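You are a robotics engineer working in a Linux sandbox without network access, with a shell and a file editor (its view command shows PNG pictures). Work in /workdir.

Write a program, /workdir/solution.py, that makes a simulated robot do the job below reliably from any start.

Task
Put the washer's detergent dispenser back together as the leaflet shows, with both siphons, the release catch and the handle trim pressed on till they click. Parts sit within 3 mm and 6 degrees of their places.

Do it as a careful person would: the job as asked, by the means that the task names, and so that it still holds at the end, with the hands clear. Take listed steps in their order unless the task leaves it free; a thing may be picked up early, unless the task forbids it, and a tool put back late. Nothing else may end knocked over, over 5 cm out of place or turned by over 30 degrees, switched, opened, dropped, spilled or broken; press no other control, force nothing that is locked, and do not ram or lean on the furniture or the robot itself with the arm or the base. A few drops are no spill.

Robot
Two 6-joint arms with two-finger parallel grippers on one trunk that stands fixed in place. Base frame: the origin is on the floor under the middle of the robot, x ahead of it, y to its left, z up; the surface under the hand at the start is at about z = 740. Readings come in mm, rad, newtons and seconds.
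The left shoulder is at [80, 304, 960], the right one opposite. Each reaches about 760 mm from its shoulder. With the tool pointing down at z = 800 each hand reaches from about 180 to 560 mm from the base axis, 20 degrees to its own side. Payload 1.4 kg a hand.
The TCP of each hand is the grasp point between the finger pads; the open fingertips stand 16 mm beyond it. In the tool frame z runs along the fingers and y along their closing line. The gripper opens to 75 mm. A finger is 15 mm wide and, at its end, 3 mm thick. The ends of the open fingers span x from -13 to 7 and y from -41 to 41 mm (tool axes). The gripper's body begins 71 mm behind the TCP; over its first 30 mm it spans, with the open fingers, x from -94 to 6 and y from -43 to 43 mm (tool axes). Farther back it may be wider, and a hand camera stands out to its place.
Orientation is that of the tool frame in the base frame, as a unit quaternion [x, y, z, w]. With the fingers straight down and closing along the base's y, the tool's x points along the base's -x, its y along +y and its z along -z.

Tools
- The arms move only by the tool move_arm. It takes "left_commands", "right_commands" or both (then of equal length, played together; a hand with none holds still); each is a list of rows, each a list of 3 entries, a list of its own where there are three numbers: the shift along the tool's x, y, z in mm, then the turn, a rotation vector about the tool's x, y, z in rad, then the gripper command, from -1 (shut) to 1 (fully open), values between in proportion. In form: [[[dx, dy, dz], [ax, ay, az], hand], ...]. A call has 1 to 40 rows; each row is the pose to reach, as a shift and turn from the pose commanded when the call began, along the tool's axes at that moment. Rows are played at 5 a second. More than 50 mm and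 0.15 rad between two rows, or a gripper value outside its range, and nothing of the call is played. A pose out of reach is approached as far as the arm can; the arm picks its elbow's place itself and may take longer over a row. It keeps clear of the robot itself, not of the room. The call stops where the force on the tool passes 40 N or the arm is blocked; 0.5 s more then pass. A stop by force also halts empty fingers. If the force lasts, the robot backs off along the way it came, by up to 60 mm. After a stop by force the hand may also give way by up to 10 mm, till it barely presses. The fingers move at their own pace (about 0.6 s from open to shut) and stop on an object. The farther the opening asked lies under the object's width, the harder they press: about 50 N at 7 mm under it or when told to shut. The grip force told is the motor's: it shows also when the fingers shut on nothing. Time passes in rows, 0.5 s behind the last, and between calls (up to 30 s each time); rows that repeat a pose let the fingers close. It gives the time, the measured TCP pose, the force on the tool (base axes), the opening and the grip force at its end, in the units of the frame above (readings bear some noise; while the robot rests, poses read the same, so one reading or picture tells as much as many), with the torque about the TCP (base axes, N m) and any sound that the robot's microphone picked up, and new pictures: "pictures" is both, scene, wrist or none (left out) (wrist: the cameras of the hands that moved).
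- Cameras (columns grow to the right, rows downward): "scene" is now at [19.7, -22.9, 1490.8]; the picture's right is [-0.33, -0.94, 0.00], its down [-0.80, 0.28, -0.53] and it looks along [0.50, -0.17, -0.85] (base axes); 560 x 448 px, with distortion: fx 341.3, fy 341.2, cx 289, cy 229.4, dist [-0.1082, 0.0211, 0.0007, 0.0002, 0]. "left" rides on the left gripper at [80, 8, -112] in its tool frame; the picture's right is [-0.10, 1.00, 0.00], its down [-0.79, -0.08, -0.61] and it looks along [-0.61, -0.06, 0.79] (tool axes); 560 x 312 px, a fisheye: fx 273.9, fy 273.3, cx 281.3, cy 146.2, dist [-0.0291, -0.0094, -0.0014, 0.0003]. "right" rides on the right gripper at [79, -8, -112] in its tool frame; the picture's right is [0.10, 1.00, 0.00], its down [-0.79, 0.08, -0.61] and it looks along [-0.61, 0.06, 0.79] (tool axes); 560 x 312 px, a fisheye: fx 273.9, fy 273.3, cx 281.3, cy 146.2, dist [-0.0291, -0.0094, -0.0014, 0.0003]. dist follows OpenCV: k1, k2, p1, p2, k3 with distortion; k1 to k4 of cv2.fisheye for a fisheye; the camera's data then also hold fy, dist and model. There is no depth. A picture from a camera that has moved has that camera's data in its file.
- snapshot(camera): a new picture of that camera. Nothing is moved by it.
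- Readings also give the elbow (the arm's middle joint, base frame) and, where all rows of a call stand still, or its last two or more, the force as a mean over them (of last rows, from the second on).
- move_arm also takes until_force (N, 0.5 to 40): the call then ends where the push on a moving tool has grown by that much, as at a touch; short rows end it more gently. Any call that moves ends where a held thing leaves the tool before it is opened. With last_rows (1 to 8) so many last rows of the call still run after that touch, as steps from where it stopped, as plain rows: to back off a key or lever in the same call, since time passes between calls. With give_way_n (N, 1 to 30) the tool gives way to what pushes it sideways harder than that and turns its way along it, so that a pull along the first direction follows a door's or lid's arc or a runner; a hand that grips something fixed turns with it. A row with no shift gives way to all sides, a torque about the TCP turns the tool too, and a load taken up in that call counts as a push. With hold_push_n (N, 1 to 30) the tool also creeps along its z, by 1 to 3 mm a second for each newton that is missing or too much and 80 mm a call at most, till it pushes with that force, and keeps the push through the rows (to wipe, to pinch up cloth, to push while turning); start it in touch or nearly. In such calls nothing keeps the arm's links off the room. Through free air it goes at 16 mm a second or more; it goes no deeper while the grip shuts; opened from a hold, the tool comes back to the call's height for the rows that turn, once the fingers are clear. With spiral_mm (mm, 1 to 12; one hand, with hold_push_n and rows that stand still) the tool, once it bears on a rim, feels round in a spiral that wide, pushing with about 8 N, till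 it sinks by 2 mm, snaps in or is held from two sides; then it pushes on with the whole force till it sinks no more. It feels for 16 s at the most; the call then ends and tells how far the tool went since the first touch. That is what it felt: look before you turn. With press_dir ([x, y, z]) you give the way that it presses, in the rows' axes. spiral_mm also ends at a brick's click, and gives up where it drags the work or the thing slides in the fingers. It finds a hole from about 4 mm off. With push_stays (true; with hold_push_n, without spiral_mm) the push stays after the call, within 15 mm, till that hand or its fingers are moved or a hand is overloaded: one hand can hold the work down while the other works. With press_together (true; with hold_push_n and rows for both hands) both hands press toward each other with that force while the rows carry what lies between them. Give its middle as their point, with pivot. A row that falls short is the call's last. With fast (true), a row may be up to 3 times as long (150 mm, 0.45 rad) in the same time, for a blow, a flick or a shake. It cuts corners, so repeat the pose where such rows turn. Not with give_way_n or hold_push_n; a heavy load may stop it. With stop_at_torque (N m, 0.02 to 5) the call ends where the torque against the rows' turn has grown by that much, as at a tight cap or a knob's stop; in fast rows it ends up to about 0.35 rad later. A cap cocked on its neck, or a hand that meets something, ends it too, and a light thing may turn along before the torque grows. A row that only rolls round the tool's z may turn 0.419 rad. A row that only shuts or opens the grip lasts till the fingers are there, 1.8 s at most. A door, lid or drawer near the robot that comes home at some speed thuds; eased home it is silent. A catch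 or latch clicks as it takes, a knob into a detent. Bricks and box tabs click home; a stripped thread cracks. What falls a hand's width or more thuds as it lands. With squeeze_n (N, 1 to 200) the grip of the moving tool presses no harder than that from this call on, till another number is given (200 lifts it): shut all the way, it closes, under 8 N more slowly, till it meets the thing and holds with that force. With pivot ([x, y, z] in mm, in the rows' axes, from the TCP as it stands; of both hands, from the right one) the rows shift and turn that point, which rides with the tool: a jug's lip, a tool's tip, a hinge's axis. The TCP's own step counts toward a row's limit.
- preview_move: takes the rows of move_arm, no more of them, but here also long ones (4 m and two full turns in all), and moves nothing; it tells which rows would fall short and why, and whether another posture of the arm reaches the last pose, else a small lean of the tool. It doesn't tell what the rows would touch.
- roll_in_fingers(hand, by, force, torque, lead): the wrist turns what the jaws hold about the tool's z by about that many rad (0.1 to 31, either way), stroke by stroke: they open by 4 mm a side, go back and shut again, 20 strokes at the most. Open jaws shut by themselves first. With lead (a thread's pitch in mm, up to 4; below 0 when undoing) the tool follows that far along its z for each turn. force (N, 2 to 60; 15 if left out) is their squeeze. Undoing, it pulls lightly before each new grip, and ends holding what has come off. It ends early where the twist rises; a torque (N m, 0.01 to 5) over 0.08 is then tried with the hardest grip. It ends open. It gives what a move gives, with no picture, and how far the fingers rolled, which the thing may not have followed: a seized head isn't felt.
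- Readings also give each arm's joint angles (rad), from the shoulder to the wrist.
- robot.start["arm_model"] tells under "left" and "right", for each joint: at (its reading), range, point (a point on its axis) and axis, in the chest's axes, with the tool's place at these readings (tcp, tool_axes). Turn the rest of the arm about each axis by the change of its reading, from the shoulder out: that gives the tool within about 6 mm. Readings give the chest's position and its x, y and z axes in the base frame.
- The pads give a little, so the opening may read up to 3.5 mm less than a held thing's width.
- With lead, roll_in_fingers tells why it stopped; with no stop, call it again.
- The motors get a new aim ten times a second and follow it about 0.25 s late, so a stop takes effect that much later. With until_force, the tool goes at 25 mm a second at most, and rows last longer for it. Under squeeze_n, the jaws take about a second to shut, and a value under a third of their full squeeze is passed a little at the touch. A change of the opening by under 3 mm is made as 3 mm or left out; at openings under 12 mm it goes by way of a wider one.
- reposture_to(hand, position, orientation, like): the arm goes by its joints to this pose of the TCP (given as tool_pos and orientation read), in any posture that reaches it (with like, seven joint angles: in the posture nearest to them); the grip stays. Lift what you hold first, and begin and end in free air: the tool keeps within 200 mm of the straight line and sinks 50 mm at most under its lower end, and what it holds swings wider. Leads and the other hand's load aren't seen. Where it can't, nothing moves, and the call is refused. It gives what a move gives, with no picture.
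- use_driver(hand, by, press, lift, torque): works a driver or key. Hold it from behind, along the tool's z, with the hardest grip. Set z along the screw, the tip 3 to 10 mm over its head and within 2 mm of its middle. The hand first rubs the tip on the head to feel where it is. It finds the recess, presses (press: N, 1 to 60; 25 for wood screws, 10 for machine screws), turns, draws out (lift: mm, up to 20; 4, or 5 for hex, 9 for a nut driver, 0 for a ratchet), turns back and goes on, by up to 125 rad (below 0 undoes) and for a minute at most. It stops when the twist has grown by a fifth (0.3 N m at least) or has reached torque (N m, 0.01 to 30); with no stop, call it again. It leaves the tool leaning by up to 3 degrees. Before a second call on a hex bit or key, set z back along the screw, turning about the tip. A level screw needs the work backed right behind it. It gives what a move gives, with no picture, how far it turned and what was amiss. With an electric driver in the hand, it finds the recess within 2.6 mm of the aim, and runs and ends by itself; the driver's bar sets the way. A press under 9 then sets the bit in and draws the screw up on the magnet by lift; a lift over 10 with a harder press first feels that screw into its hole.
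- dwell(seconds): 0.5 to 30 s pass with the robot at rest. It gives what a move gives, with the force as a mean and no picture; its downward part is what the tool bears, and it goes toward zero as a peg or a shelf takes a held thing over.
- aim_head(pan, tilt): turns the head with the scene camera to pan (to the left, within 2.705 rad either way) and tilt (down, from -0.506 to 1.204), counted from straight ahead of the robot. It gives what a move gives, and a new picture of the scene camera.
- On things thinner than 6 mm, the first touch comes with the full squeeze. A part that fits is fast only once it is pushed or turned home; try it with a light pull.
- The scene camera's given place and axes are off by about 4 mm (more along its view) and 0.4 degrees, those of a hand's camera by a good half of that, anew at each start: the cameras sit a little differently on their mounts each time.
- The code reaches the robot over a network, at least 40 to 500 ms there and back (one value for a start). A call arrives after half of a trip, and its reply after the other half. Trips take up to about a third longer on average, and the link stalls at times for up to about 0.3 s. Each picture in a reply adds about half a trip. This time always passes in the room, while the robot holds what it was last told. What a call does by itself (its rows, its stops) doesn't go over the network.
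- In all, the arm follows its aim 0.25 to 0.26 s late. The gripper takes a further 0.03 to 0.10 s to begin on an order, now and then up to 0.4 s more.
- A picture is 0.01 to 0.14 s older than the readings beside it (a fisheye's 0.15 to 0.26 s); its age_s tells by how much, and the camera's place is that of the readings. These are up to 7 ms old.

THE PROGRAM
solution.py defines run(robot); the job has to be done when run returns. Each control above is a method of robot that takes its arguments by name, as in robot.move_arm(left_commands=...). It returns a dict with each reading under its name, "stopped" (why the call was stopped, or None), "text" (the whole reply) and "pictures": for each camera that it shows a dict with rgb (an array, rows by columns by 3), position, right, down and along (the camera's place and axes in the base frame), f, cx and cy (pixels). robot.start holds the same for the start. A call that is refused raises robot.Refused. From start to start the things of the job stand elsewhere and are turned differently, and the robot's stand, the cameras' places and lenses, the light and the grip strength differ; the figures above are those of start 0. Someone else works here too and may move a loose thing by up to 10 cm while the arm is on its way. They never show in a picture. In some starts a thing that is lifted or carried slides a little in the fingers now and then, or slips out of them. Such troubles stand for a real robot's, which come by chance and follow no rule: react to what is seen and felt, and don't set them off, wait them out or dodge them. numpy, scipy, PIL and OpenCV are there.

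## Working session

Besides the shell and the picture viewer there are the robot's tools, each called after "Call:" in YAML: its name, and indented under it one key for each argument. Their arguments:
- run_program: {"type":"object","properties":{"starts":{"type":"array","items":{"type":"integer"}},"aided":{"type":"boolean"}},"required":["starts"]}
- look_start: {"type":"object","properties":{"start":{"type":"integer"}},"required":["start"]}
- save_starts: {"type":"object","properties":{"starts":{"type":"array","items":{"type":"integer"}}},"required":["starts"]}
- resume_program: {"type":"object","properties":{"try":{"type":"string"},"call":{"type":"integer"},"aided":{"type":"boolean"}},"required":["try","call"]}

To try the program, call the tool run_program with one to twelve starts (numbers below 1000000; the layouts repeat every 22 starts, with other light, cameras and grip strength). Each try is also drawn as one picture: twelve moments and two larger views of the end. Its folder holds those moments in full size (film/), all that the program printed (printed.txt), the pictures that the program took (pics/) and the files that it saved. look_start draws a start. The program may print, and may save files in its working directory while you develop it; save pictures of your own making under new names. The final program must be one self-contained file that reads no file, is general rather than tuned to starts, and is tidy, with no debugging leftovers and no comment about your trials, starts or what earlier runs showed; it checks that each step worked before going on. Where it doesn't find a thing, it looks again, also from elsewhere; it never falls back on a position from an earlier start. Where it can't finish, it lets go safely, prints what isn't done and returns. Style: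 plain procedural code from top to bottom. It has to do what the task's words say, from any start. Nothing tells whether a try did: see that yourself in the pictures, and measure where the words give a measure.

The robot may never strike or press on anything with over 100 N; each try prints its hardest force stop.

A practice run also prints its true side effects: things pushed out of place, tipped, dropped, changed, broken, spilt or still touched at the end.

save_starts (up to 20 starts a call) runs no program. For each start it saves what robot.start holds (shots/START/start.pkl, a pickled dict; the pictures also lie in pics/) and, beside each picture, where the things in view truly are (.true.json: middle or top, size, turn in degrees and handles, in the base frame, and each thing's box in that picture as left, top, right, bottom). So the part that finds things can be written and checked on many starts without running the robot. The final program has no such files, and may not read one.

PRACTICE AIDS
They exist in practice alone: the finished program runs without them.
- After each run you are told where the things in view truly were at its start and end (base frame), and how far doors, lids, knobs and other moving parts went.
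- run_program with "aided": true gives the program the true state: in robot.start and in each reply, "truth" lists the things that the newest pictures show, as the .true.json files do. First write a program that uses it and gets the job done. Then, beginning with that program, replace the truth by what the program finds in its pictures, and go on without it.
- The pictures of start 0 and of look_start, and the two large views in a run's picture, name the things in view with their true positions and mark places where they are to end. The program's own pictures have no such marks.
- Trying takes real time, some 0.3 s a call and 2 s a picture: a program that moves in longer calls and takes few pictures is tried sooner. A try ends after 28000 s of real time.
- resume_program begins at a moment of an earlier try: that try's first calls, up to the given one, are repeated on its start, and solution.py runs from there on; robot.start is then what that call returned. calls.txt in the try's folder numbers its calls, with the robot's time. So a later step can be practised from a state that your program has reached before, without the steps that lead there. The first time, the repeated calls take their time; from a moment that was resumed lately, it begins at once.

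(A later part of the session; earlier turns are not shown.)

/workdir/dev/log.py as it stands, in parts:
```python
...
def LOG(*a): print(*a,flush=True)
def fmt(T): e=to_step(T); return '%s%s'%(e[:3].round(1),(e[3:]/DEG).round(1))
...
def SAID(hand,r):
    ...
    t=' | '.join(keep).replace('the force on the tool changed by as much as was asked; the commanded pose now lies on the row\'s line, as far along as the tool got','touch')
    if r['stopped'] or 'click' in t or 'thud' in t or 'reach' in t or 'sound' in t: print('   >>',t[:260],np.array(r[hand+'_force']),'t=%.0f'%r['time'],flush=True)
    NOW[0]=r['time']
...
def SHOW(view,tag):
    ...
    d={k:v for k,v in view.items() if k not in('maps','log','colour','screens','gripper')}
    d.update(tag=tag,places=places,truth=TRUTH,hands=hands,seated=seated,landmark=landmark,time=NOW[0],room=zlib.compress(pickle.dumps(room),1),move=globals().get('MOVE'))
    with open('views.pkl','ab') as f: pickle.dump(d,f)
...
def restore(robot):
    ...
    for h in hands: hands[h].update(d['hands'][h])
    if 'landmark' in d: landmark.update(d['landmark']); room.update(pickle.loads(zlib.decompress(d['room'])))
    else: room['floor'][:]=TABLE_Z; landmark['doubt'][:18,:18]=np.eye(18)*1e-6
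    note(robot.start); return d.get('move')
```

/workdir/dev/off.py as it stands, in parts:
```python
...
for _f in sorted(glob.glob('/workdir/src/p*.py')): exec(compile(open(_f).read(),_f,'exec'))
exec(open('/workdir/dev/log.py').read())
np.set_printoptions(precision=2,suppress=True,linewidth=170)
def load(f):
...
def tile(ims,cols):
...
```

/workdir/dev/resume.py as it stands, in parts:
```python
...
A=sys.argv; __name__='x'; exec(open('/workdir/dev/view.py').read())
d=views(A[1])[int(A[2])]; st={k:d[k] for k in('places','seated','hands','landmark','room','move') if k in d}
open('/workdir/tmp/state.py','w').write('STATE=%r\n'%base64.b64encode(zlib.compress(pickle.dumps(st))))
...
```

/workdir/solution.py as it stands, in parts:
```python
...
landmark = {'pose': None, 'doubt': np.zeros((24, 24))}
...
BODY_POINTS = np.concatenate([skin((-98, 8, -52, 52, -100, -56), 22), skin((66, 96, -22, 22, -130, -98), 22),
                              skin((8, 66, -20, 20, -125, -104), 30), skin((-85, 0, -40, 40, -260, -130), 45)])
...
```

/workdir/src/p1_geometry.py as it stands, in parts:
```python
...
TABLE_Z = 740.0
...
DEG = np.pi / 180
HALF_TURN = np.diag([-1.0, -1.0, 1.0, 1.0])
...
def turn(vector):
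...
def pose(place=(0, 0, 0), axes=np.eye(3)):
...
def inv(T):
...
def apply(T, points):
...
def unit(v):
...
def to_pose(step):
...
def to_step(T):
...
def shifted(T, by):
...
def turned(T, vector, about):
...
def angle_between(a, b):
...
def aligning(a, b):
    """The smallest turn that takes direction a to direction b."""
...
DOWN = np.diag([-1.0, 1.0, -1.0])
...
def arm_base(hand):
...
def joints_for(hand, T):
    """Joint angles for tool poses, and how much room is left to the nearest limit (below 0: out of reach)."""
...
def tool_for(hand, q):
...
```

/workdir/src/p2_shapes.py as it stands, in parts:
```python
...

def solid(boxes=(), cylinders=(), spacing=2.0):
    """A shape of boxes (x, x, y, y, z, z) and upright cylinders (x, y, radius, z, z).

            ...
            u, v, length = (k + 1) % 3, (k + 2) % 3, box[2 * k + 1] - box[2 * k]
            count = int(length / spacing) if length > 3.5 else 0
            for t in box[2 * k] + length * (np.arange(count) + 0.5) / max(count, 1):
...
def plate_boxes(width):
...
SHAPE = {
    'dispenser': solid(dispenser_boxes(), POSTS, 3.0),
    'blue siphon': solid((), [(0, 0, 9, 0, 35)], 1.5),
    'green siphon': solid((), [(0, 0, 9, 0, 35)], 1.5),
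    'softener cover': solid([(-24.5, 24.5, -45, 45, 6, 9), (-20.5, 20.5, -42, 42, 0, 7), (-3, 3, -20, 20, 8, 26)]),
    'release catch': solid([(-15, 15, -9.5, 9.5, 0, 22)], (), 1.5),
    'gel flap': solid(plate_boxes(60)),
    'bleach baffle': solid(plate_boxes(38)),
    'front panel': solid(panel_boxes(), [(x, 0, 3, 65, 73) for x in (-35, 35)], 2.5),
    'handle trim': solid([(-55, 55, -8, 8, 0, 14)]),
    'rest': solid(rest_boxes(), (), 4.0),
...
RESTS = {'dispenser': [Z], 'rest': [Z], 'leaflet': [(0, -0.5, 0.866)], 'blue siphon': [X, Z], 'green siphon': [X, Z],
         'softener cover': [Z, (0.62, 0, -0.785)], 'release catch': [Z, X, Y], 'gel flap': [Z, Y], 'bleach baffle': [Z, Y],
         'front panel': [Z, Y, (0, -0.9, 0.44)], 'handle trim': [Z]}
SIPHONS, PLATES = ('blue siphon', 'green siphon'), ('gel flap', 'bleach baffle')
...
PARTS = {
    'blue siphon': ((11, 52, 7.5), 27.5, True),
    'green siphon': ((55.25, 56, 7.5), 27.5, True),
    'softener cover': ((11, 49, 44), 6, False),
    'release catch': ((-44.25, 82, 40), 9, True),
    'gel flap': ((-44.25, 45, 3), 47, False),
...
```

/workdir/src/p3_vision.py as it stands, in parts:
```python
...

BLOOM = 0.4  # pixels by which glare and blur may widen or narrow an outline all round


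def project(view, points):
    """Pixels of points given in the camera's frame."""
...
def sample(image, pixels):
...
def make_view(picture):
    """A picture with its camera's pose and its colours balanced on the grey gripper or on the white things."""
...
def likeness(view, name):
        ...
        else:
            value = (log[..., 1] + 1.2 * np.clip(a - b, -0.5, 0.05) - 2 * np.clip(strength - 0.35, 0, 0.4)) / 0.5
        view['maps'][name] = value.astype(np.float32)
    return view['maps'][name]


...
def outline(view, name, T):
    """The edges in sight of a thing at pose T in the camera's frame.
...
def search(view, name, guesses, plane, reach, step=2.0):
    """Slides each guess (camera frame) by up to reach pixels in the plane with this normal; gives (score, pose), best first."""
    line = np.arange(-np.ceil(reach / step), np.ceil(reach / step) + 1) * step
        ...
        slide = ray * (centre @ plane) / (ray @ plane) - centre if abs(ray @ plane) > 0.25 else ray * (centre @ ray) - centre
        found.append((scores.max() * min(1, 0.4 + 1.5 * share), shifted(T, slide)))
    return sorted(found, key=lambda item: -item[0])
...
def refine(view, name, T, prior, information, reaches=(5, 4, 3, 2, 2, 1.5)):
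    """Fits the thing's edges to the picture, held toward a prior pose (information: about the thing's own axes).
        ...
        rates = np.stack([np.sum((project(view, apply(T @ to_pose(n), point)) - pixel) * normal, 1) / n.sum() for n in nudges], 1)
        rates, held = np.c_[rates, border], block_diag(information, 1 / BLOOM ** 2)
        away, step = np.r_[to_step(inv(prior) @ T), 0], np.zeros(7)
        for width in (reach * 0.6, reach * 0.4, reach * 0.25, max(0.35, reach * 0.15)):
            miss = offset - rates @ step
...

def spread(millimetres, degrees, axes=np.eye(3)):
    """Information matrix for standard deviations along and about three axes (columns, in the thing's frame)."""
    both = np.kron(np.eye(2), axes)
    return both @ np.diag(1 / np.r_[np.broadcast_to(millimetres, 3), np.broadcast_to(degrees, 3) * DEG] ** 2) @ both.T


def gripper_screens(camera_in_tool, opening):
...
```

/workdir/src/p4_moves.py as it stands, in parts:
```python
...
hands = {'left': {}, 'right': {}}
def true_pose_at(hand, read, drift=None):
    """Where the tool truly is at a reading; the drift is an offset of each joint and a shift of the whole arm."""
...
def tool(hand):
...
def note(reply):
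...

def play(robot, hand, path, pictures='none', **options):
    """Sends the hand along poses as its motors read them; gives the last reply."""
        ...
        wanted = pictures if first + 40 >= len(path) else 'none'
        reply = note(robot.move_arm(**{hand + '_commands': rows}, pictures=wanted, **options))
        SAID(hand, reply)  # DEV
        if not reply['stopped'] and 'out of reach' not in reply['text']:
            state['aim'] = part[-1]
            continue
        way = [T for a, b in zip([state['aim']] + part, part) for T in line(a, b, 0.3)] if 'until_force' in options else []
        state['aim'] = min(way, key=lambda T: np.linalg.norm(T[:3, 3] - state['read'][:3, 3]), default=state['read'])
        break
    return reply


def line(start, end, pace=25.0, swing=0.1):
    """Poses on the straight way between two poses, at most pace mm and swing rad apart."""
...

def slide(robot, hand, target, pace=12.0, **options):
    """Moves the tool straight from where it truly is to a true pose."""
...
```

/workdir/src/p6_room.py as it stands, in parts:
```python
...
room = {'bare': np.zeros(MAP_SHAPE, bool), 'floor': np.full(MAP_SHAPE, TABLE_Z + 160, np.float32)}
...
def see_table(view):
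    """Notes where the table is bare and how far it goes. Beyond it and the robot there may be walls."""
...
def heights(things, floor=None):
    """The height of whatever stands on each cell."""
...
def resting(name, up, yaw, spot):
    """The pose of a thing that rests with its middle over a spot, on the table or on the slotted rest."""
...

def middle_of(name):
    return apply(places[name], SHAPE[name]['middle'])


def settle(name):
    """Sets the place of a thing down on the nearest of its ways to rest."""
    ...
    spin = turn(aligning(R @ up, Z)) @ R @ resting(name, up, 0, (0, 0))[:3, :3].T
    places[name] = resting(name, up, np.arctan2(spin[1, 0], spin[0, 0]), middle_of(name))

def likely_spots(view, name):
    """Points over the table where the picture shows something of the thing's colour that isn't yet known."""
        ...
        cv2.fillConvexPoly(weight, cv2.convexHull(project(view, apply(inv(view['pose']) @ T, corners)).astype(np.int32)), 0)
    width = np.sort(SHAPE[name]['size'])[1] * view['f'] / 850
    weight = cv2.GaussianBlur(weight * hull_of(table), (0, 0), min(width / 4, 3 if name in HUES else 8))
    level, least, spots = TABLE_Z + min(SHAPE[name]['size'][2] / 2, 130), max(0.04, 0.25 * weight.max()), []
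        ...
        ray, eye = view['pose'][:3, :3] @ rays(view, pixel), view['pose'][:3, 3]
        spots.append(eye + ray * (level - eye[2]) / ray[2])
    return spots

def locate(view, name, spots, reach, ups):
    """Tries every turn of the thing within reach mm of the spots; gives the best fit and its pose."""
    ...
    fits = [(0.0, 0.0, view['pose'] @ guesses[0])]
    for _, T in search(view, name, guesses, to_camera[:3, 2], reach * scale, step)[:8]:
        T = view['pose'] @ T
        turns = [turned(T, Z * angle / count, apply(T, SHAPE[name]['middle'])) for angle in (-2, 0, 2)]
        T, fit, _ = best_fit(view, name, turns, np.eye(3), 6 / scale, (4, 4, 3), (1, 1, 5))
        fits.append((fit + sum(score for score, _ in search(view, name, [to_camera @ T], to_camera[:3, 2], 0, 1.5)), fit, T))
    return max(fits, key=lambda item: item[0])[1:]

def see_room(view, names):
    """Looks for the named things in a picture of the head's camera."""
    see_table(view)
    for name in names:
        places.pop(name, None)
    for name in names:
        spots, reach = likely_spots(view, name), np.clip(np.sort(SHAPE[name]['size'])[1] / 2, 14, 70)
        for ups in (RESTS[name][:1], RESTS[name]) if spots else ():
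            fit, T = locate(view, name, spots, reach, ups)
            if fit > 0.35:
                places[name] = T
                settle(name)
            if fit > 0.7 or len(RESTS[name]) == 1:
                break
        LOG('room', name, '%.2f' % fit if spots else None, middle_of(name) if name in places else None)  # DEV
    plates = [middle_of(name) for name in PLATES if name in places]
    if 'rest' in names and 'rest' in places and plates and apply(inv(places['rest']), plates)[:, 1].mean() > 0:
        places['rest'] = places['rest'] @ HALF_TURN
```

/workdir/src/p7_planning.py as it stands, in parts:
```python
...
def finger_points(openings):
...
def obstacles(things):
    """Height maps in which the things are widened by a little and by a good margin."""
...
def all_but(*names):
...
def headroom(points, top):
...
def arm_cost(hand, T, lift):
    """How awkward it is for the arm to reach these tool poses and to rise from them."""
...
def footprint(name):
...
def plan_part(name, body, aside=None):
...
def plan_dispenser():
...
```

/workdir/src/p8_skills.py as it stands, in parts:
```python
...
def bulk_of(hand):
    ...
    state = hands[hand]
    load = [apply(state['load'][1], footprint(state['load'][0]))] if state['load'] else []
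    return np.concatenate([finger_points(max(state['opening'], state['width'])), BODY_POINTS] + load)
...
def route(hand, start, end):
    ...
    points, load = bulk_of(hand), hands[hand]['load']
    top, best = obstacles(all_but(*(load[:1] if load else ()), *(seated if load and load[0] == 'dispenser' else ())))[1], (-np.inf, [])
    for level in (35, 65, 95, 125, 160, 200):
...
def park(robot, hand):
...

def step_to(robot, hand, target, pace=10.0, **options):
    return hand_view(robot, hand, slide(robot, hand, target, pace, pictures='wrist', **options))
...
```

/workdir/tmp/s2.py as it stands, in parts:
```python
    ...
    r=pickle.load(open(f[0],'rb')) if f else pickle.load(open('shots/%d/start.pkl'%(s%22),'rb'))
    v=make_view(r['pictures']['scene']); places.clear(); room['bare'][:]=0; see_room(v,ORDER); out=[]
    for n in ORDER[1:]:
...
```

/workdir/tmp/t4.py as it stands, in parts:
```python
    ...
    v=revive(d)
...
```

View /workdir/tmp/v.png

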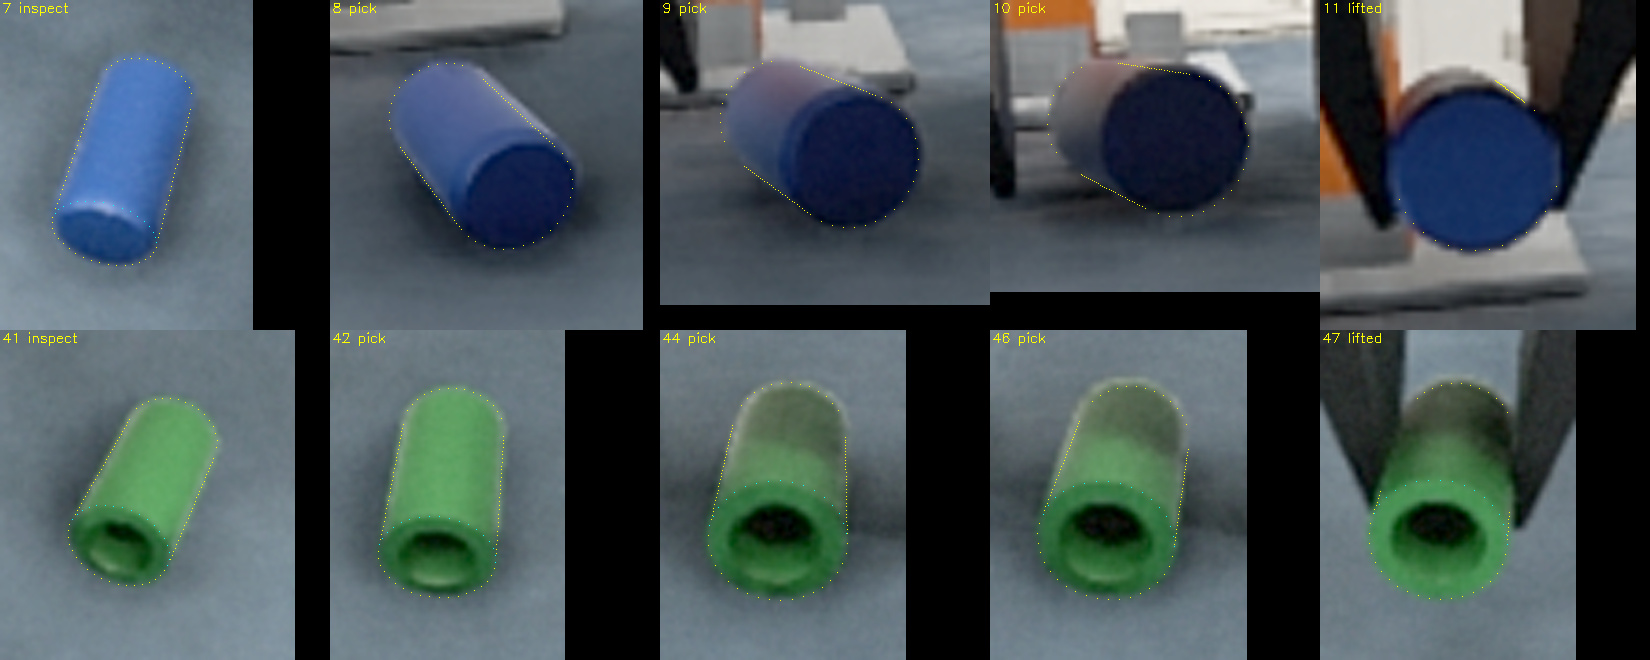

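```bash
cd /workdir; cp -r src tmp/src_v1; python - <<'E'
p='src/p2_shapes.py'; s=open(p).read()
s=s.replace("def solid(boxes=(), cylinders=(), spacing=2.0):","def solid(boxes=(), cylinders=(), spacing=2.0, most=99):")
s=s.replace("count = int(length / spacing) if length > 3.5 else 0","count = np.clip(int(length / spacing), 3, most) if length > 3.5 else 0")
s=s.replace("[(x, 0, 3, 65, 73) for x in (-35, 35)], 2.5),","[(x, 0, 2.5, 65, 73) for x in (-35, 35)], 1.5, 20),")
s=s.replace("'handle trim': solid([(-55, 55, -8, 8, 0, 14)]),","'handle trim': solid([(-55, 55, -8, 8, 0, 14)], (), 1.2, 24),")
s=s.replace("'gel flap': solid(plate_boxes(60)),","'gel flap': solid(plate_boxes(60), (), 1.0, 20),").replace("'bleach baffle': solid(plate_boxes(38)),","'bleach baffle': solid(plate_boxes(38), (), 1.0, 20),")
open(p,'w').write(s)

p='src/p3_vision.py'; s=open(p).read()
s=s.replace("""BLOOM = 0.4  # pixels by which glare and blur may widen or narrow an outline all round
""","""BLOOM = 0.4  # pixels by which glare and blur may widen or narrow an outline all round
SHRINK = 0.025  # the share by which gloss and rounded edges may make a part look smaller or larger
""")
s=s.replace("""        else:
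            value = (log[..., 1] + 1.2""","""        elif name == 'front panel':
            value = (0.45 * log[..., 1] + 2.2 * np.clip(a - b, -0.5, 0.05) - 2 * np.clip(strength - 0.35, 0, 0.4)) / 0.5
        else:
            value = (log[..., 1] + 1.2""")
s=s.replace("""        rates, held = np.c_[rates, border], block_diag(information, 1 / BLOOM ** 2)
        away, step = np.r_[to_step(inv(prior) @ T), 0], np.zeros(7)
""","""        nearer = rates[:, :3] @ (inv(T)[:3, 3] - SHAPE[name]['middle'])
        rates, held = np.c_[rates, border * BLOOM, nearer * SHRINK * (name in PARTS)], block_diag(information, 1, 1)
        away, step = np.r_[to_step(inv(prior) @ T), 0, 0], np.zeros(8)
""")
s=s.replace('''def spread(millimetres, degrees, axes=np.eye(3)):
    """Information matrix for standard deviations along and about three axes (columns, in the thing's frame)."""
    both = np.kron(np.eye(2), axes)
    return both @ np.diag(1 / np.r_[np.broadcast_to(millimetres, 3), np.broadcast_to(degrees, 3) * DEG] ** 2) @ both.T
''','''def spread(millimetres, degrees, frame=np.eye(4)):
    """Information matrix for standard deviations along and about the axes of a frame, given in the thing's own."""
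    into = np.kron(np.eye(2), frame[:3, :3].T)
    into[:3, 3:] = frame[:3, :3].T @ np.cross(np.eye(3), frame[:3, 3]).T
    return into.T @ np.diag(1 / np.r_[np.broadcast_to(millimetres, 3), np.broadcast_to(degrees, 3) * DEG] ** 2) @ into
''')
s=s.replace('''    """Slides each guess (camera frame) by up to reach pixels in the plane with this normal; gives (score, pose), best first."""''','''    """Slides each guess (camera frame) by up to reach pixels in the plane with this normal.

    Gives rows of score, slid pose and guess, best first.
    """''')
s=s.replace("shifted(T, slide)))","shifted(T, slide), T))")
open(p,'w').write(s)

p='src/p4_moves.py'; s=open(p).read()
s=s.replace("""        if not reply['stopped'] and 'out of reach' not in reply['text']:
            state['aim'] = part[-1]
            continue
        way = [T for a, b in zip([state['aim']] + part, part) for T in line(a, b, 0.3)] if 'until_force' in options else []
        state['aim'] = min(way, key=lambda T: np.linalg.norm(T[:3, 3] - state['read'][:3, 3]), default=state['read'])
        break
    return reply
""","""        state['clicked'] |= any(sound in str(reply.get('heard')) for sound in ('snap', 'click'))
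        state['aim'] = part[-1]
        if reply['stopped'] or 'out of reach' in reply['text']:
            state['aim'] = state['read']
            break
    return reply
""")
s=s.replace('''def play(robot, hand, path, pictures='none', **options):''','''def play(robot, hand, path, pictures='none'):''').replace("pictures=wanted, **options))","pictures=wanted))")
s=s[:s.index("def slide(")]+'''def slide(robot, hand, target, pace=12.0, pictures='none'):
    """Moves the tool straight from where it truly is to a true pose."""
    aim = hands[hand]['aim']
    path = line(aim, aim @ inv(tool(hand)) @ target, pace, pace / 200)
    return play(robot, hand, path + path[-1:], pictures)


def lower(robot, hand, depth, pace=3.0):
    """Lowers the aim straight down; the soft arm presses on whatever stops it. Gives how far it sank and the reply."""
    state = hands[hand]
    level, path = state['read'][2, 3], line(state['aim'], shifted(state['aim'], -Z * depth), pace)
    reply = play(robot, hand, path + path[-1:] * 2)
    return level - state['read'][2, 3], reply


def set_jaws(robot, hand, opening):
    hands[hand]['opening'] = opening
    play(robot, hand, [hands[hand]['aim']] * 6)
'''
open(p,'w').write(s)
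E
cat > src/p5_looking.py <<'E'
# ---------------------------------------------------------------- keeping track of things

places = {}
seated = {}
# The filter's state: the drift of each arm and the pose of each landmark.
OWN = {'left': slice(0, 9), 'right': slice(9, 18), 'dispenser': slice(18, 24), 'rest': slice(24, 30)}
landmarks = {}
doubt = np.zeros((30, 30))


def wake(robot):
    note(robot.start)
    for hand, state in hands.items():
        state.update(aim=state['read'], opening=75.0, load=None, grip=None, clicked=False, looks=0, drift=np.zeros(9))
        state.update(camera=inv(state['read']) @ make_view(robot.start['pictures'][hand])['pose'], mount_known=spread(2.5, 0.01))
        q = joints_for(hand, pose(arm_base(hand) + (380, 0, -130), DOWN))[0]
        levers = np.array([(tool_for(hand, q + nudge) - tool_for(hand, q))[:3, 3] / 1e-4 for nudge in np.eye(6) * 1e-4]).T
        causes = np.block([[np.eye(6), np.zeros((6, 3))], [-levers, np.eye(3)]]) * np.r_[[1.3 * DEG] * 6, [3.0] * 3]
        doubt[OWN[hand], OWN[hand]] = causes @ causes.T


def place(name, T):
    places[name] = T
    if name == 'dispenser':
        places.update({part: T @ seat for part, seat in seated.items()})


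def middle_of(name):
    return apply(places[name], SHAPE[name]['middle'])


def find_mount(hand, view):
    """Corrects the camera's place on the hand by the outline of the open fingers."""
    state = hands[hand]
    prior = inv(state['camera'])
    T, fit, told = refine(view, 'fingers', prior, prior, state['mount_known'], (12, 10, 7, 5, 3, 2, 1.5))
    if fit > 0.6:
        state['camera'], state['mount_known'] = inv(T), state['mount_known'] + told


def hand_view(robot, hand, reply):
    """The picture of the hand's camera, with its true pose and with the gripper as a screen."""
    state = hands[hand]
    if hand not in reply.get('pictures', {}):
        reply = robot.snapshot(camera=hand)
    view = make_view(reply['pictures'][hand])
    if state['width'] > 74.5 and state['mount_known'][2, 2] < 3:
        find_mount(hand, view)
    view.update(hand=hand, pose=tool(hand) @ state['camera'], gripper=gripper_screens(state['camera'], state['width']))
    if state['load']:
        place(state['load'], tool(hand) @ state['held'])
    return view


def set_screens(view, name):
    """Makes everything but the named thing a screen in this view."""
    view['screens'] = list(view.get('gripper', []))
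    for other, T in places.items():
        if other != name:
            view['screens'].append(('boxes', inv(T) @ view['pose'], SHAPE[other]['opaque']))


def best_fit(view, name, guesses, frame, reach, millimetres, degrees):
    """The best fit near the guesses, which may lie reach mm off across the frame's z; gives pose, fit and what it tells."""
    to_camera = inv(view['pose'])
    guesses, frame = [to_camera @ T for T in guesses], to_camera @ frame
    pixels = reach * view['f'] / np.linalg.norm(apply(guesses[0], SHAPE[name]['middle']))
    fits = [(guesses[0], 0.0, np.zeros((6, 6)))]
    for _, T, guess in search(view, name, guesses, frame[:3, 2], pixels, 1.0 + pixels / 20)[:3]:
        fits.append(refine(view, name, T, guess, spread(millimetres, degrees, inv(guess) @ frame)))
        if fits[-1][1] > 0.85:
            break
    T, fit, told = max(fits, key=lambda item: item[1])
    return view['pose'] @ T, fit, told


def see(view, name, reach=6.0, turns=(0,), loose=1.0, enough=0.5):
    """Looks for a thing that rests near its known place; notes the place and gives how well it fits."""
    set_screens(view, name)
    guesses = [turned(places[name], Z * angle * DEG, middle_of(name)) for angle in turns]
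    T, fit, view['told'] = best_fit(view, name, guesses, pose(middle_of(name)), reach,
                                    np.array((2.5, 2.5, 1.2)) * loose, (0.6 * loose, 0.6 * loose, 5))
    if fit > enough:
        place(name, T)
    return fit


def see_load(view):
    """Measures how the held thing sits in the fingers; gives how well it fits."""
    state, now = hands[view['hand']], tool(view['hand'])
    name, grip, to_camera = state['load'], state['grip'], inv(state['camera'])
    set_screens(view, name)
    firm = spread((0.6, 0.5, 1.5), (0.5, 0.7, 0.5), inv(grip))
    T, fit, _ = refine(view, name, to_camera @ state['held'], to_camera @ grip, firm, (4, 3, 2, 2, 1.5))
    T = view['pose'] @ T
    if fit < 0.6:
        guesses = [now @ pose(axes=turn(Y * angle * DEG)) @ grip for angle in range(-30, 31, 5)]
        slid, better, _ = best_fit(view, name, guesses, now[:, [2, 0, 1, 3]], 12, (3, 1.5, 0.6), (0.8, 0.8, 3))
        LOG('    slid? %.2f %.2f' % (fit, better), fmt(inv(now) @ slid @ inv(grip)))  # DEV
        if better > max(fit + 0.3, 0.7):
            T, fit, state['grip'] = slid, better, inv(now) @ slid
    if fit > 0.45:
        state['held'] = inv(now) @ T
    place(name, now @ state['held'])
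    return fit


def learn_drift(view, name):
    """One step of a Kalman filter that learns the joints' errors from a landmark that has just been seen."""
    hand, own, T = view['hand'], OWN[name], places[name]
    state, seen = hands[hand], inv(view['pose']) @ T
    off = to_step(inv(landmarks[name]) @ T) if name in landmarks else np.full(6, np.inf)
    if np.linalg.norm(off[:2]) > (20 if state['looks'] < 2 else 9) or abs(off[5]) > 6 * DEG:
        mat = 1.5 * (name == 'dispenser')
        landmarks[name] = pose((*T[:2, 3], TABLE_Z + mat), turn(aligning(T[:3, 2], Z)) @ T[:3, :3])
        doubt[own], doubt[:, own] = 0, 0
        doubt[own, own] = inv(spread((30, 30, 0.5 + mat), (0.2 + mat / 4, 0.2 + mat / 4, 10)))

    def miss(change):
        camera = true_pose_at(hand, state['read'], state['drift'] + change[OWN[hand]]) @ state['camera']
        return to_step(inv(landmarks[name] @ to_pose(change[own])) @ camera @ seen)

    base = miss(np.zeros(30))
    rates = np.stack([(miss(nudge) - base) / 1e-4 for nudge in np.eye(30) * 1e-4], 1)
    noise = inv(view['told'] + spread(50, 20)) + inv(spread(1.5, 0.3))
    gain = doubt @ rates.T @ inv(rates @ doubt @ rates.T + noise)
    change = -gain @ base
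    doubt[:] -= gain @ rates @ doubt
    for side in hands:
        hands[side]['drift'] = hands[side]['drift'] + change[OWN[side]]
    for mark in landmarks:
        landmarks[mark] = landmarks[mark] @ to_pose(change[OWN[mark]])
    state['looks'] += 1
    view['pose'] = tool(hand) @ state['camera']
    place(name, view['pose'] @ seen)


def see_landmarks(view):
    """Learns from the dispenser and the slotted rest where they are near and in good sight."""
    rough = hands[view['hand']]['looks'] == 0
    for name in ('dispenser', 'rest'):
        if name in places and np.linalg.norm(middle_of(name) - view['pose'][:3, 3]) < 330:
            set_screens(view, name)
            if outline(view, name, inv(view['pose']) @ places[name])[4] > 0.4:
                if see(view, name, 30 if rough else 14, (-4, 0, 4), 6 if rough else 3, 0.75) > 0.75:
                    learn_drift(view, name)


E
python - <<'E'
p='/workdir/src/p6_room.py'; s=open(p).read()
s=s.replace('''def middle_of(name):
    return apply(places[name], SHAPE[name]['middle'])


''','')
s=s.replace("    places[name] = resting(name, up, np.arctan2(spin[1, 0], spin[0, 0]), middle_of(name))","    place(name, resting(name, up, np.arctan2(spin[1, 0], spin[0, 0]), middle_of(name)))")
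s=s.replace("    width = np.sort(SHAPE[name]['size'])[1] * view['f'] / 850\n","    width = np.sort(SHAPE[name]['size'])[1] * view['f'] / (view['pose'][2, 3] - TABLE_Z + 100)\n")
s=s.replace("""        spots.append(eye + ray * (level - eye[2]) / ray[2])
""","""        spots += [eye + ray * (level - eye[2]) / ray[2]] * (ray[2] < -0.3)
""")
s=s.replace("for _, T in search(view, name, guesses, to_camera[:3, 2], reach * scale, step)[:8]:","for _, T, _ in search(view, name, guesses, to_camera[:3, 2], reach * scale, step)[:8]:")
s=s.replace("""        turns = [turned(T, Z * angle / count, apply(T, SHAPE[name]['middle'])) for angle in (-2, 0, 2)]
        T, fit, _ = best_fit(view, name, turns, np.eye(3), 6 / scale, (4, 4, 3), (1, 1, 5))
        fits.append((fit + sum(score for score, _ in search(""","""        middle = apply(T, SHAPE[name]['middle'])
        turns = [turned(T, Z * angle / count, middle) for angle in (-2, 0, 2)]
        T, fit, _ = best_fit(view, name, turns, pose(middle), 6 / scale, (8, 8, 2), (0.8, 0.8, 5))
        fits.append((fit + sum(found[0] for found in search(""")
i=s.index("def see_room")
s=s[:i]+'''def see_room(view, names):
    """Looks for the named things in a picture that shows much of the table."""
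    for name in names:
        spots, reach = likely_spots(view, name), np.clip(np.sort(SHAPE[name]['size'])[1] / 2, 14, 70)
        best = 0.5
        for ups in (RESTS[name][:1], RESTS[name][1:]):
            if spots and ups and best < 0.7:
                fit, T = locate(view, name, spots, reach, ups)
                if fit > best:
                    best, places[name] = fit + 0.1 * (fit < 0.6), T
                    settle(name)
        LOG('room', name, '%.2f' % best, middle_of(name) if name in places else None)  # DEV
    plates = [middle_of(name) for name in PLATES if name in places]
    if 'rest' in names and 'rest' in places and plates and apply(inv(places['rest']), plates)[:, 1].mean() > 0:
        places['rest'] = places['rest'] @ HALF_TURN


'''
open(p,'w').write(s)
E
python - <<'E'
p='/workdir/src/p8_skills.py'; s=open(p).read()
s=s.replace("load = [apply(state['load'][1], footprint(state['load'][0]))] if state['load'] else []","load = [apply(state['held'], footprint(state['load']))] if state['load'] else []")
s=s.replace("top, best = obstacles(all_but(*(load[:1] if load else ()), *(seated if load and load[0] == 'dispenser' else ())))[1], (-np.inf, [])","top, best = obstacles(all_but(load, *(seated if load == 'dispenser' else ())))[1], (-np.inf, [])")
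s=s[:s.index("def step_to(")]+'''def step_to(robot, hand, target, pace=10.0):
    return hand_view(robot, hand, slide(robot, hand, target, pace, 'wrist'))


def come_again(robot, hand, target):
    """Backs off and comes down on a true pose always the same way, so that the joints' friction cancels out."""
    aim = hands[hand]['aim']
    end = aim @ inv(tool(hand)) @ target
    aside = unit(np.cross(Z, end[:3, 3] - arm_base(hand)))
    top, halfway = shifted(end, Z * 13 - 3 * aside * np.sign(aside @ places['dispenser'][:3, 1])), shifted(end, Z * 6)
    path = line(aim, top, 10) + [top] + line(top, halfway, 4) + line(halfway, end, 4) + [end]
    return hand_view(robot, hand, play(robot, hand, path, 'wrist'))


# ---------------------------------------------------------------- looking closely

def viewpoints(hand, target, distance, unseen=()):
    """Tool poses from which the hand's camera has a point in sight, with their lines of sight and a cost."""
    camera = hands[hand]['camera']
    ray = camera[:3, :3] @ (0, -np.sin(12 * DEG), np.cos(12 * DEG))
    swing = turn(Z * np.arctan2(*(target - arm_base(hand))[1::-1]))
    R = np.array([swing @ turn(-Y * lean * DEG) @ turn(X * side * DEG) @ DOWN @ turn(Z * roll * DEG)
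                  for lean in (-15, 0, 15, 30, 45) for side in (-20, 0, 20) for roll in (-90, -45, 0, 45, 90)])
    far = np.repeat(distance + np.array([0, 40, 90, 150, 230]), len(R))
    R = np.tile(R, (5, 1, 1))
    sight = R @ ray
    T = pose(target - sight * far[:, None] - R @ camera[:3, 3], R)
    clear = headroom(apply(T, np.concatenate([finger_points(75), BODY_POINTS])), obstacles(places)[1]) > 28
    hidden = headroom(target - sight[:, None] * np.arange(10, 160, 4)[:, None], obstacles(all_but(*unseen))[0]) < 5
    cost = arm_cost(hand, T, 0) + far / 150 + 2 * hidden + 1.5 * (1 + sight[:, 2])
    usable = clear & np.isfinite(cost)
    return T[usable], sight[usable], cost[usable]


def look_from(robot, hand, T):
    hands[hand]['opening'] = 75.0
    view = travel(robot, hand, T)
    see_landmarks(view)
    return view


def calibrate(robot, hand):
    """Looks at the dispenser and the slotted rest from several postures to learn the errors of the arm's joints."""
    visited = []
    while hands[hand]['looks'] < 5 and len(visited) < 7:
        name = 'rest' if len(visited) in (2, 3) and 'rest' in places else 'dispenser'
        poses, _, cost = viewpoints(hand, middle_of(name), 220, [name, *PARTS])
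        if not len(poses):
            visited.append(np.full(6, 9.0))
            continue
        joints = joints_for(hand, poses)[0]
        novelty = np.min([np.linalg.norm((joints - q) * (2, 2, 1, 1, 1.5, 0.7), axis=1) for q in visited], 0) if visited else 0
        k = np.argmin(cost - 1.5 * np.minimum(novelty, 1.3))
        visited.append(joints[k])
        view = look_from(robot, hand, poses[k])
        LOG('calib', hand, name, hands[hand]['looks'], places[name][:3, 3], hands[hand]['drift'][:6] / DEG, hands[hand]['drift'][6:])  # DEV
        SHOW(view, 'calib')  # DEV


def mouth_shows(view, name):
    """Whether the end of a siphon that faces the camera is the hollow one; gives that and the end's height in the siphon."""
    T = inv(view['pose']) @ places[name]
    end = 35.0 * (inv(T)[2, 3] > 17.5)
    spots = [(r * np.cos(a), r * np.sin(a), end) for a in np.arange(16) * np.pi / 8 for r in (1, 2.5, 3.5, 4.5, 5.2)]
    dark, middling, bright = np.percentile(sample(view['colour'].sum(2), project(view, apply(T, spots))), (8, 50, 92))
    LOG('mouth', name, end, '%.2f' % ((bright - dark) / middling))  # DEV
    return bright - dark > 0.6 * middling, end


def inspect(robot, name):
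    """Has a close look at how a loose thing lies; gives whether it was there."""
    hand = min(hands, key=lambda hand: np.linalg.norm(middle_of(name) - arm_base(hand)))
    calibrate(robot, hand)
    poses, sight, cost = viewpoints(hand, middle_of(name), 150 if SHAPE[name]['size'].max() < 150 else 215, [name])
    along = np.abs(sight @ places[name][:3, 2 if name in SIPHONS else 1])
    if name in SIPHONS or name in PLATES:
        cost += 6 * np.clip(0.6 - along, 0, 1)
    for _ in range(min(2, len(poses))):
        k = cost.argmin()
        cost += 2 * (sight @ sight[k] > 0.85)
        view = look_from(robot, hand, poses[k])
        fit, T = locate(view, name, [middle_of(name)], 25, [places[name][2, :3]])
        if fit < 0.7:
            spots = [middle_of(name)] + [spot for spot in likely_spots(view, name)[:3] if np.linalg.norm(spot - middle_of(name)) < 160]
            fit, T = max((fit + 0.1, T), locate(view, name, spots, 30, RESTS[name]), key=lambda found: found[0])
        LOG('inspect', name, hand, '%.2f' % fit, apply(T, SHAPE[name]['middle']), T[2, :3])  # DEV
        if fit < 0.62:
            SHOW(view, 'unseen')  # DEV
            continue
        moved = np.linalg.norm(apply(T, SHAPE[name]['middle']) - middle_of(name)) > 35 or angle_between(T[:3, 2], places[name][:3, 2]) % 2.6 > 0.5
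        place(name, T)
        SHOW(view, 'inspect')  # DEV
        if name in SIPHONS:
            hollow, end = mouth_shows(view, name)
            if hollow != (end == 0):
                place(name, T @ pose((0, 0, 35), turn(X * np.pi)))
        settle(name)
        if moved:
            return inspect(robot, name)
        for other in all_but(name, 'leaflet', 'dispenser', 'rest', *seated):
            if np.linalg.norm(middle_of(other) - middle_of(name)) < 60 + SHAPE[other]['size'].max() / 2:
                see(view, other, 14, (-5, 0, 5), 2, 0.7)
                settle(other)
        return True
    return False


def survey(robot, names):
    """Looks over the table for things, with the head's camera first and then with those of the hands."""
    for hand in hands:
        park(robot, hand)
    for name in names + list(seated) * ('dispenser' in names):
        places.pop(name, None)
    for pan in (0, 0.45, -0.45):
        if any(name not in places for name in names):
            view = make_view(robot.aim_head(pan=pan, tilt=0.98)['pictures']['scene'])
            see_table(view)
            see_room(view, [name for name in names if name not in places])
            SHOW(view, 'survey')  # DEV
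    for x, y in ((330, -200), (560, -200), (450, -480), (330, 200), (560, 200), (450, 450)):
        hand, missing = 'left' if y > 0 else 'right', [name for name in names if name not in places and name != 'leaflet']
        poses, _, cost = viewpoints(hand, np.array((x, y, TABLE_Z)), 300) if missing and not hands[hand]['load'] else ((), (), ())
        if len(poses):
            view = look_from(robot, hand, poses[cost.argmin()])
            see_room(view, missing)
            SHOW(view, 'sweep')  # DEV


def find(robot, name):
    """Finds out how a loose thing lies now; gives whether it was found."""
    if name in places and inspect(robot, name):
        return True
    survey(robot, [name])
    return name in places and inspect(robot, name)


# ---------------------------------------------------------------- handling

def holds_on(hand):
    """Whether the thing is still between the fingers."""
    state = hands[hand]
    return state['width'] > max(1.0, state['gripped'] - 4)


def pick(robot, move):
    """Takes a thing up as planned, steering by the hand's camera; gives whether it is in the hand."""
    hand, name = move['hand'], move['name']
    state, anchor = hands[hand], places[name]
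    calibrate(robot, hand)
    state['opening'] = move['opening']
    view = travel(robot, hand, shifted(anchor @ move['pick'], Z * 45))
    see_landmarks(view)
    for k in range(5):
        last = places[name]
        place(name, anchor)
        fit = see(view, name, 12 if k == 0 else 8, (-6, 0, 6) if k == 0 else (0,), 1, 0.4)
        if fit <= 0.4:
            place(name, last)
        target = places[name] @ move['pick']
        LOG('  pick %.2f' % fit, fmt(inv(tool(hand)) @ target), 'anchor', (places[name] - anchor)[:3, 3])  # DEV
        SHOW(view, 'pick')  # DEV
        if fit < (0.45, 0.2, 0, 0, 0)[k]:
            slide(robot, hand, shifted(tool(hand), Z * 30))
            return False
        off = (target - tool(hand))[:3, 3]
        if k == 4 or (k > 1 and np.linalg.norm(off[:2]) < 1.8 and abs(off[2]) < 1.2):
            break
        view = step_to(robot, hand, shifted(target, Z * 18 * (k == 0))) if k < 2 else come_again(robot, hand, target)
    set_jaws(robot, hand, 0)
    seen = inv(tool(hand)) @ places[name]
    axes = turn(aligning((seen @ move['held'])[:3, 1], Y)) @ seen[:3, :3]
    grip = pose(apply(seen, move['point']) * (1, 0, 1) - axes @ move['point'], axes)
    state.update(load=name, grip=grip, held=grip, gripped=state['width'], origin=places[name])
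    LOG('  shut', state['width'], fmt(grip @ move['held']))  # DEV
    landmarks.pop('rest' if name in PLATES else name, None)
    if abs(state['width'] - move['width']) < 3.5 and holds_on(hand):
        view = step_to(robot, hand, shifted(tool(hand), Z * 40))
        if holds_on(hand):
            fit = see_load(view)
            LOG('  lifted %.2f' % fit, state['width'], fmt(state['held'] @ move['held']))  # DEV
            SHOW(view, 'lifted')  # DEV
            return True
        place(name, state['origin'])
    let_go(robot, hand, move['opening'] - state['width'])
    return False


def let_go(robot, hand, gap):
    """Opens the fingers by a gap and draws the hand straight up; gives the view from there."""
    state = hands[hand]
    set_jaws(robot, hand, min(state['width'] + gap + 1.5, 75))
    state['load'] = None
    return step_to(robot, hand, shifted(tool(hand), Z * 45))


def put_down(robot, hand, goal, gap):
    """Stands the held thing on the table at a pose."""
    state = hands[hand]
    name = state['load']
    view = travel(robot, hand, shifted(goal, Z * 30) @ inv(state['held']))
    if holds_on(hand):
        fit = see_load(view)
        LOG('  over spot %.2f' % fit, state['width'], fmt(state['held'] @ inv(state['grip'])))  # DEV
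        SHOW(view, 'over')  # DEV
        slide(robot, hand, shifted(goal, Z * 16) @ inv(state['held']))
        slide(robot, hand, shifted(goal, Z * 4) @ inv(state['held']), 4)
        for _ in range(5):
            if lower(robot, hand, 5)[0] < 2:
                break
        LOG('  down', fmt(inv(goal) @ tool(hand) @ state['held']))  # DEV
        place(name, tool(hand) @ state['held'])
        lower(robot, hand, -4)
    view = let_go(robot, hand, gap)
    SHOW(view, 'put')  # DEV
    settle(name)


# ---------------------------------------------------------------- fitting

# Where a part is tried next, in mm along and across the line of sight, if it doesn't sink onto its guide.
NUDGES = ((0, 0), (0, 0), (1.5, 0), (-1.5, 0), (0, 1.2), (0, -1.2), (3, 0), (-3, 0))


def off_seat(hand, seat):
    """How far the held part is from its seat, along the dispenser's axes."""
    return (inv(places['dispenser']) @ tool(hand) @ hands[hand]['held'] - seat)[:3, 3]


def tool_over(hand, seat, offset):
    return places['dispenser'] @ shifted(seat, offset) @ inv(hands[hand]['held'])


def can_seat(hand, seat):
    """Whether the arm and the fingers can bring the part home as it sits in the hand now."""
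    state, T = hands[hand], tool_over(hand, seat, (0, 0, 0))
    clear = headroom(apply(T, finger_points(state['width'] + 3)), heights(all_but(state['load'])))
    LOG('    can seat', clear, arm_cost(hand, T, 0)) if clear < 0 else None  # DEV
    return clear > -3 and np.isfinite(arm_cost(hand, T, 0))


def see_both(view, seat, reach=4.0):
    """Measures the held part and the dispenser; gives whether both are still there."""
    hand = view['hand']
    fits = see(view, 'dispenser', reach, (-3, 0, 3) if reach > 4 else (0,), 2), see_load(view)
    LOG('  ins %.2f %.2f' % fits, fmt(inv(places['dispenser'] @ seat) @ tool(hand) @ hands[hand]['held'] @ inv(seat)[:3, :3].T.dot(np.eye(3)).shape[0] * np.eye(4)) if False else off_seat(hand, seat), 'hand', hands[hand]['width'], fmt(hands[hand]['held'] @ inv(hands[hand]['grip'])))  # DEV
    SHOW(view, 'ins')  # DEV
    return holds_on(hand) and (fits[0] > 0.5 or (reach < 14 and see(view, 'dispenser', 14, (-4, 0, 4), 2) > 0.5))


def feel_in(robot, hand, seat, entry, stir):
    """Lowers the part lightly on its guide, stirring it if asked to; gives whether it sank onto the guide."""
    state = hands[hand]
    lower(robot, hand, off_seat(hand, seat)[2] - entry + 7)
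    if stir and off_seat(hand, seat)[2] > entry - 3.5:
        angles = np.arange(1, 21) * np.pi / 4
        ring = np.c_[np.cos(angles), np.sin(angles), 0 * angles] * np.minimum(1.5 + angles / 5, 3.5)[:, None]
        play(robot, hand, [shifted(state['aim'], step) for step in ring] + [state['aim']] * 2)
    if entry - 6 < off_seat(hand, seat)[2] < entry + 2.5:
        lower(robot, hand, 4)
    LOG('  felt', off_seat(hand, seat), 'entry', entry)  # DEV
    return off_seat(hand, seat)[2] < entry - 3.8


def press(robot, hand):
    """Presses down harder and harder till the part clicks, then eases off; gives whether it clicked."""
    state = hands[hand]
    start = state['aim']
    for _ in range(10):
        if state['clicked']:
            break
        sank, reply = lower(robot, hand, 7)
        LOG('  press %.1f' % sank, np.array(reply[hand + '_force']), state['clicked'])  # DEV
        if reply['stopped'] or reply[hand + '_force'][2] > 31:
            break
    play(robot, hand, line(state['aim'], start, 8))
    return state['clicked']


def insert(robot, hand, seat, gap):
    """Brings the held part home in the dispenser; gives whether it has been let go there."""
    state = hands[hand]
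    name, (_, entry, clicks) = state['load'], PARTS[state['load']]
    standoff = -Y * 6 * (name == 'front panel')
    for attempt in range(2):
        view = travel(robot, hand, tool_over(hand, seat, standoff + Z * (entry + 25)))
        see_landmarks(view)
        if see_both(view, seat, 14):
            break
        if not holds_on(hand) or attempt:
            return False
        survey(robot, ['dispenser'])
        if 'dispenser' not in places:
            return False
    landmarks.pop('dispenser', None)
    state['clicked'] = False
    view = step_to(robot, hand, tool_over(hand, seat, standoff + Z * (entry + 4)))
    for attempt, (along, across) in enumerate(NUDGES):
        sight = (inv(places['dispenser']) @ view['pose'])[:3, 3] - seat[:3, 3] - Z * entry
        hover = along * unit(sight * (1, 1, 0)) + across * unit(np.cross(Z, sight)) + Z * (entry + 4)
        for again in range(4):
            if not see_both(view, seat) or not can_seat(hand, seat):
                return False
            off = off_seat(hand, seat) - hover
            if again == 3 or (np.linalg.norm(off[:2]) < 0.5 + 0.2 * again and abs(off[2]) < 2):
                break
            view = come_again(robot, hand, tool_over(hand, seat, hover))
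        if feel_in(robot, hand, seat, entry, attempt > 0):
            break
        # The part lies on top of its guide, which tells its height better than the picture does.
        error = off_seat(hand, seat)[2] - entry
        if abs(error) < 6 and attempt == 0:
            shift = inv(tool(hand))[:3, :3] @ places['dispenser'][:3, :3] @ sight * -error / sight[2]
            state.update(grip=shifted(state['held'], shift), held=shifted(state['held'], shift))
        view = step_to(robot, hand, tool_over(hand, seat, hover + Z * 9))
    else:
        return False
    slide(robot, hand, shifted(tool(hand), -places['dispenser'][:3, 2] * off_seat(hand, seat)[2]), 4)
    for _ in range(4):
        if lower(robot, hand, 4)[0] < 1.5:
            break
    view = hand_view(robot, hand, {})
    if not see_both(view, seat) or off_seat(hand, seat)[2] > 7 or np.linalg.norm(off_seat(hand, seat)[:2]) > 5:
        slide(robot, hand, shifted(tool(hand), Z * (entry + 15)), 6)
        return False
    if clicks:
        press(robot, hand)
    lower(robot, hand, -5)
    let_go(robot, hand, gap)
    return True


def sits_home(view, name, seat):
    """Whether a picture shows the part on its seat; its place is noted as it is seen."""
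    see(view, 'dispenser', 8, (-2, 0, 2), 2)
    place(name, places['dispenser'] @ seat)
    fit = see(view, name, 5, (0,), 0.7, 0.4)
    off = to_step(inv(places['dispenser'] @ seat) @ places[name])
    LOG('  home? %s %.2f' % (name, fit), fmt(to_pose(off)))  # DEV
    SHOW(view, 'home')  # DEV
    return fit > 0.4 and np.linalg.norm(off[:3]) < 3.5 and np.linalg.norm(off[3:5]) < 5 * DEG


'''
s=s.replace("""fmt(inv(places['dispenser'] @ seat) @ tool(hand) @ hands[hand]['held'] @ inv(seat)[:3, :3].T.dot(np.eye(3)).shape[0] * np.eye(4)) if False else off_seat(hand, seat),""","""off_seat(hand, seat), to_step(inv(places['dispenser'] @ seat) @ tool(hand) @ hands[hand]['held'])[3:] / DEG,""")
open(p,'w').write(s)
E
cat > src/p9_run.py <<'E'
# ---------------------------------------------------------------- the job

THINGS = ['leaflet', 'dispenser', 'front panel', 'rest', 'gel flap', 'bleach baffle', 'softener cover', 'release catch',
          'blue siphon', 'green siphon', 'handle trim']


def carry_out(robot, move):
    """Picks a thing up and puts it down or in, as planned."""
    globals()['MOVE'] = move  # DEV
    hand, name = move['hand'], move['name']
    if not pick(robot, move):
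        return
    if not move['home']:
        put_down(robot, hand, move['goal'], move['gap'])
    elif insert(robot, hand, move['goal'], move['gap']):
        sits_home(hand_view(robot, hand, {}), name, move['goal'])
        seated[name] = move['goal']
        place('dispenser', places['dispenser'])
        LOG('SEATED', name, 'clicked', hands[hand]['clicked'])  # DEV
    else:
        LOG('PUT BACK', name)  # DEV
        put_down(robot, hand, hands[hand]['origin'], move['opening'] - move['width'])


def run(robot):
    wake(robot)
    survey(robot, THINGS)
    for _ in range(8):
        move, in_way = plan_dispenser()
        if move is None:
            break
        if in_way:
            move = plan_part(in_way[0], move['goal'], {'site': move['goal']}) if find(robot, in_way[0]) else None
        if move:
            carry_out(robot, move)
        if not in_way:
            find(robot, 'dispenser')
    for name in PARTS:
        for _ in range(6):
            move = plan_part(name, places['dispenser']) if find(robot, name) else None
            if move is None:
                break
            carry_out(robot, move)
            if name in seated:
                break
    for hand in hands:
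        park(robot, hand)
    LOG('DONE', list(seated), 't=%.0f' % NOW[0])  # DEV
E
python - <<'E'
p='/workdir/dev/log.py'; s=open(p).read()
s=s.replace("'thud' in t or 'reach' in t or 'sound' in t","'heard' in t or 'reach' in t")
s=s.replace("landmark=landmark,","landmarks=landmarks,doubt=doubt,")
s=s.replace("""    if 'landmark' in d: landmark.update(d['landmark']); room.update(pickle.loads(zlib.decompress(d['room'])))
    else: room['floor'][:]=TABLE_Z; landmark['doubt'][:18,:18]=np.eye(18)*1e-6
""","""    landmarks.update(d['landmarks']); doubt[:]=d['doubt']; room.update(pickle.loads(zlib.decompress(d['room'])))
""")
open(p,'w').write(s)
p='/workdir/dev/resume.py'; s=open(p).read()
s=s.replace("'landmark',","'landmarks','doubt',")
open(p,'w').write(s)
E
dev/build.sh; python tmp/t4.py; sed -i 's/see_room(v,ORDER)/see_table(v); see_room(v,ORDER)/' tmp/s2.py
```

```text
1586 solution.py
48 over [ 87.53 243.07 113.79] 0.00 0.00
49 put [ 85.61 245.6  103.17] 0.00 0.00
109 pick [-52.61 210.17 218.41] 1.00 0.83
110 pick [-53.45 207.58 182.57] 0.95 0.58
111 pick [-53.97 209.2  153.97] 0.95 0.55
112 pick [-52.05 210.31 165.02] 0.95 0.56
113 pick [-52.95 207.98 169.62] 0.94 0.56
114 lifted [-51.22 209.65 204.43] 0.97 0.60
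122 pick [-128.03  224.67  206.46] 1.00 0.94
123 pick [-130.43  224.34  183.06] 0.99 0.89
133 inspect [-131.      2.08  215.28] 0.90 0.95
134 pick [-163.18   17.07  121.52] 0.55 0.61
135 pick [-174.33    5.17   79.62] 0.22 0.85
136 inspect [-148.71   11.83  205.36] 0.88 0.89
137 pick [-166.15   16.65  120.71] 0.54 0.62
138 pick [-161.54    8.68   84.81] 0.30 0.84
139 pick [-164.05   13.01   69.11] 0.35 0.80
140 pick [-165.43   14.82   73.52] 0.22 0.79
141 pick [-163.62   11.77   61.48] 0.34 0.84
144 put [-175.      5.74  100.46] 0.71 0.81
145 inspect [ 37.62 -52.97 233.97] 0.89 0.63
146 pick [ 78.87   6.27 228.37] 0.91 0.86
147 pick [ 77.68   6.72 200.3 ] 0.85 0.80
148 pick [ 78.47   6.8  178.74] 0.89 0.68
149 pick [ 79.59   6.97 178.77] 0.83 0.75
150 pick [ 82.12   6.81 178.1 ] 0.74 0.87
159 released [ 74.42  11.06 226.48] 0.88 0.65
```

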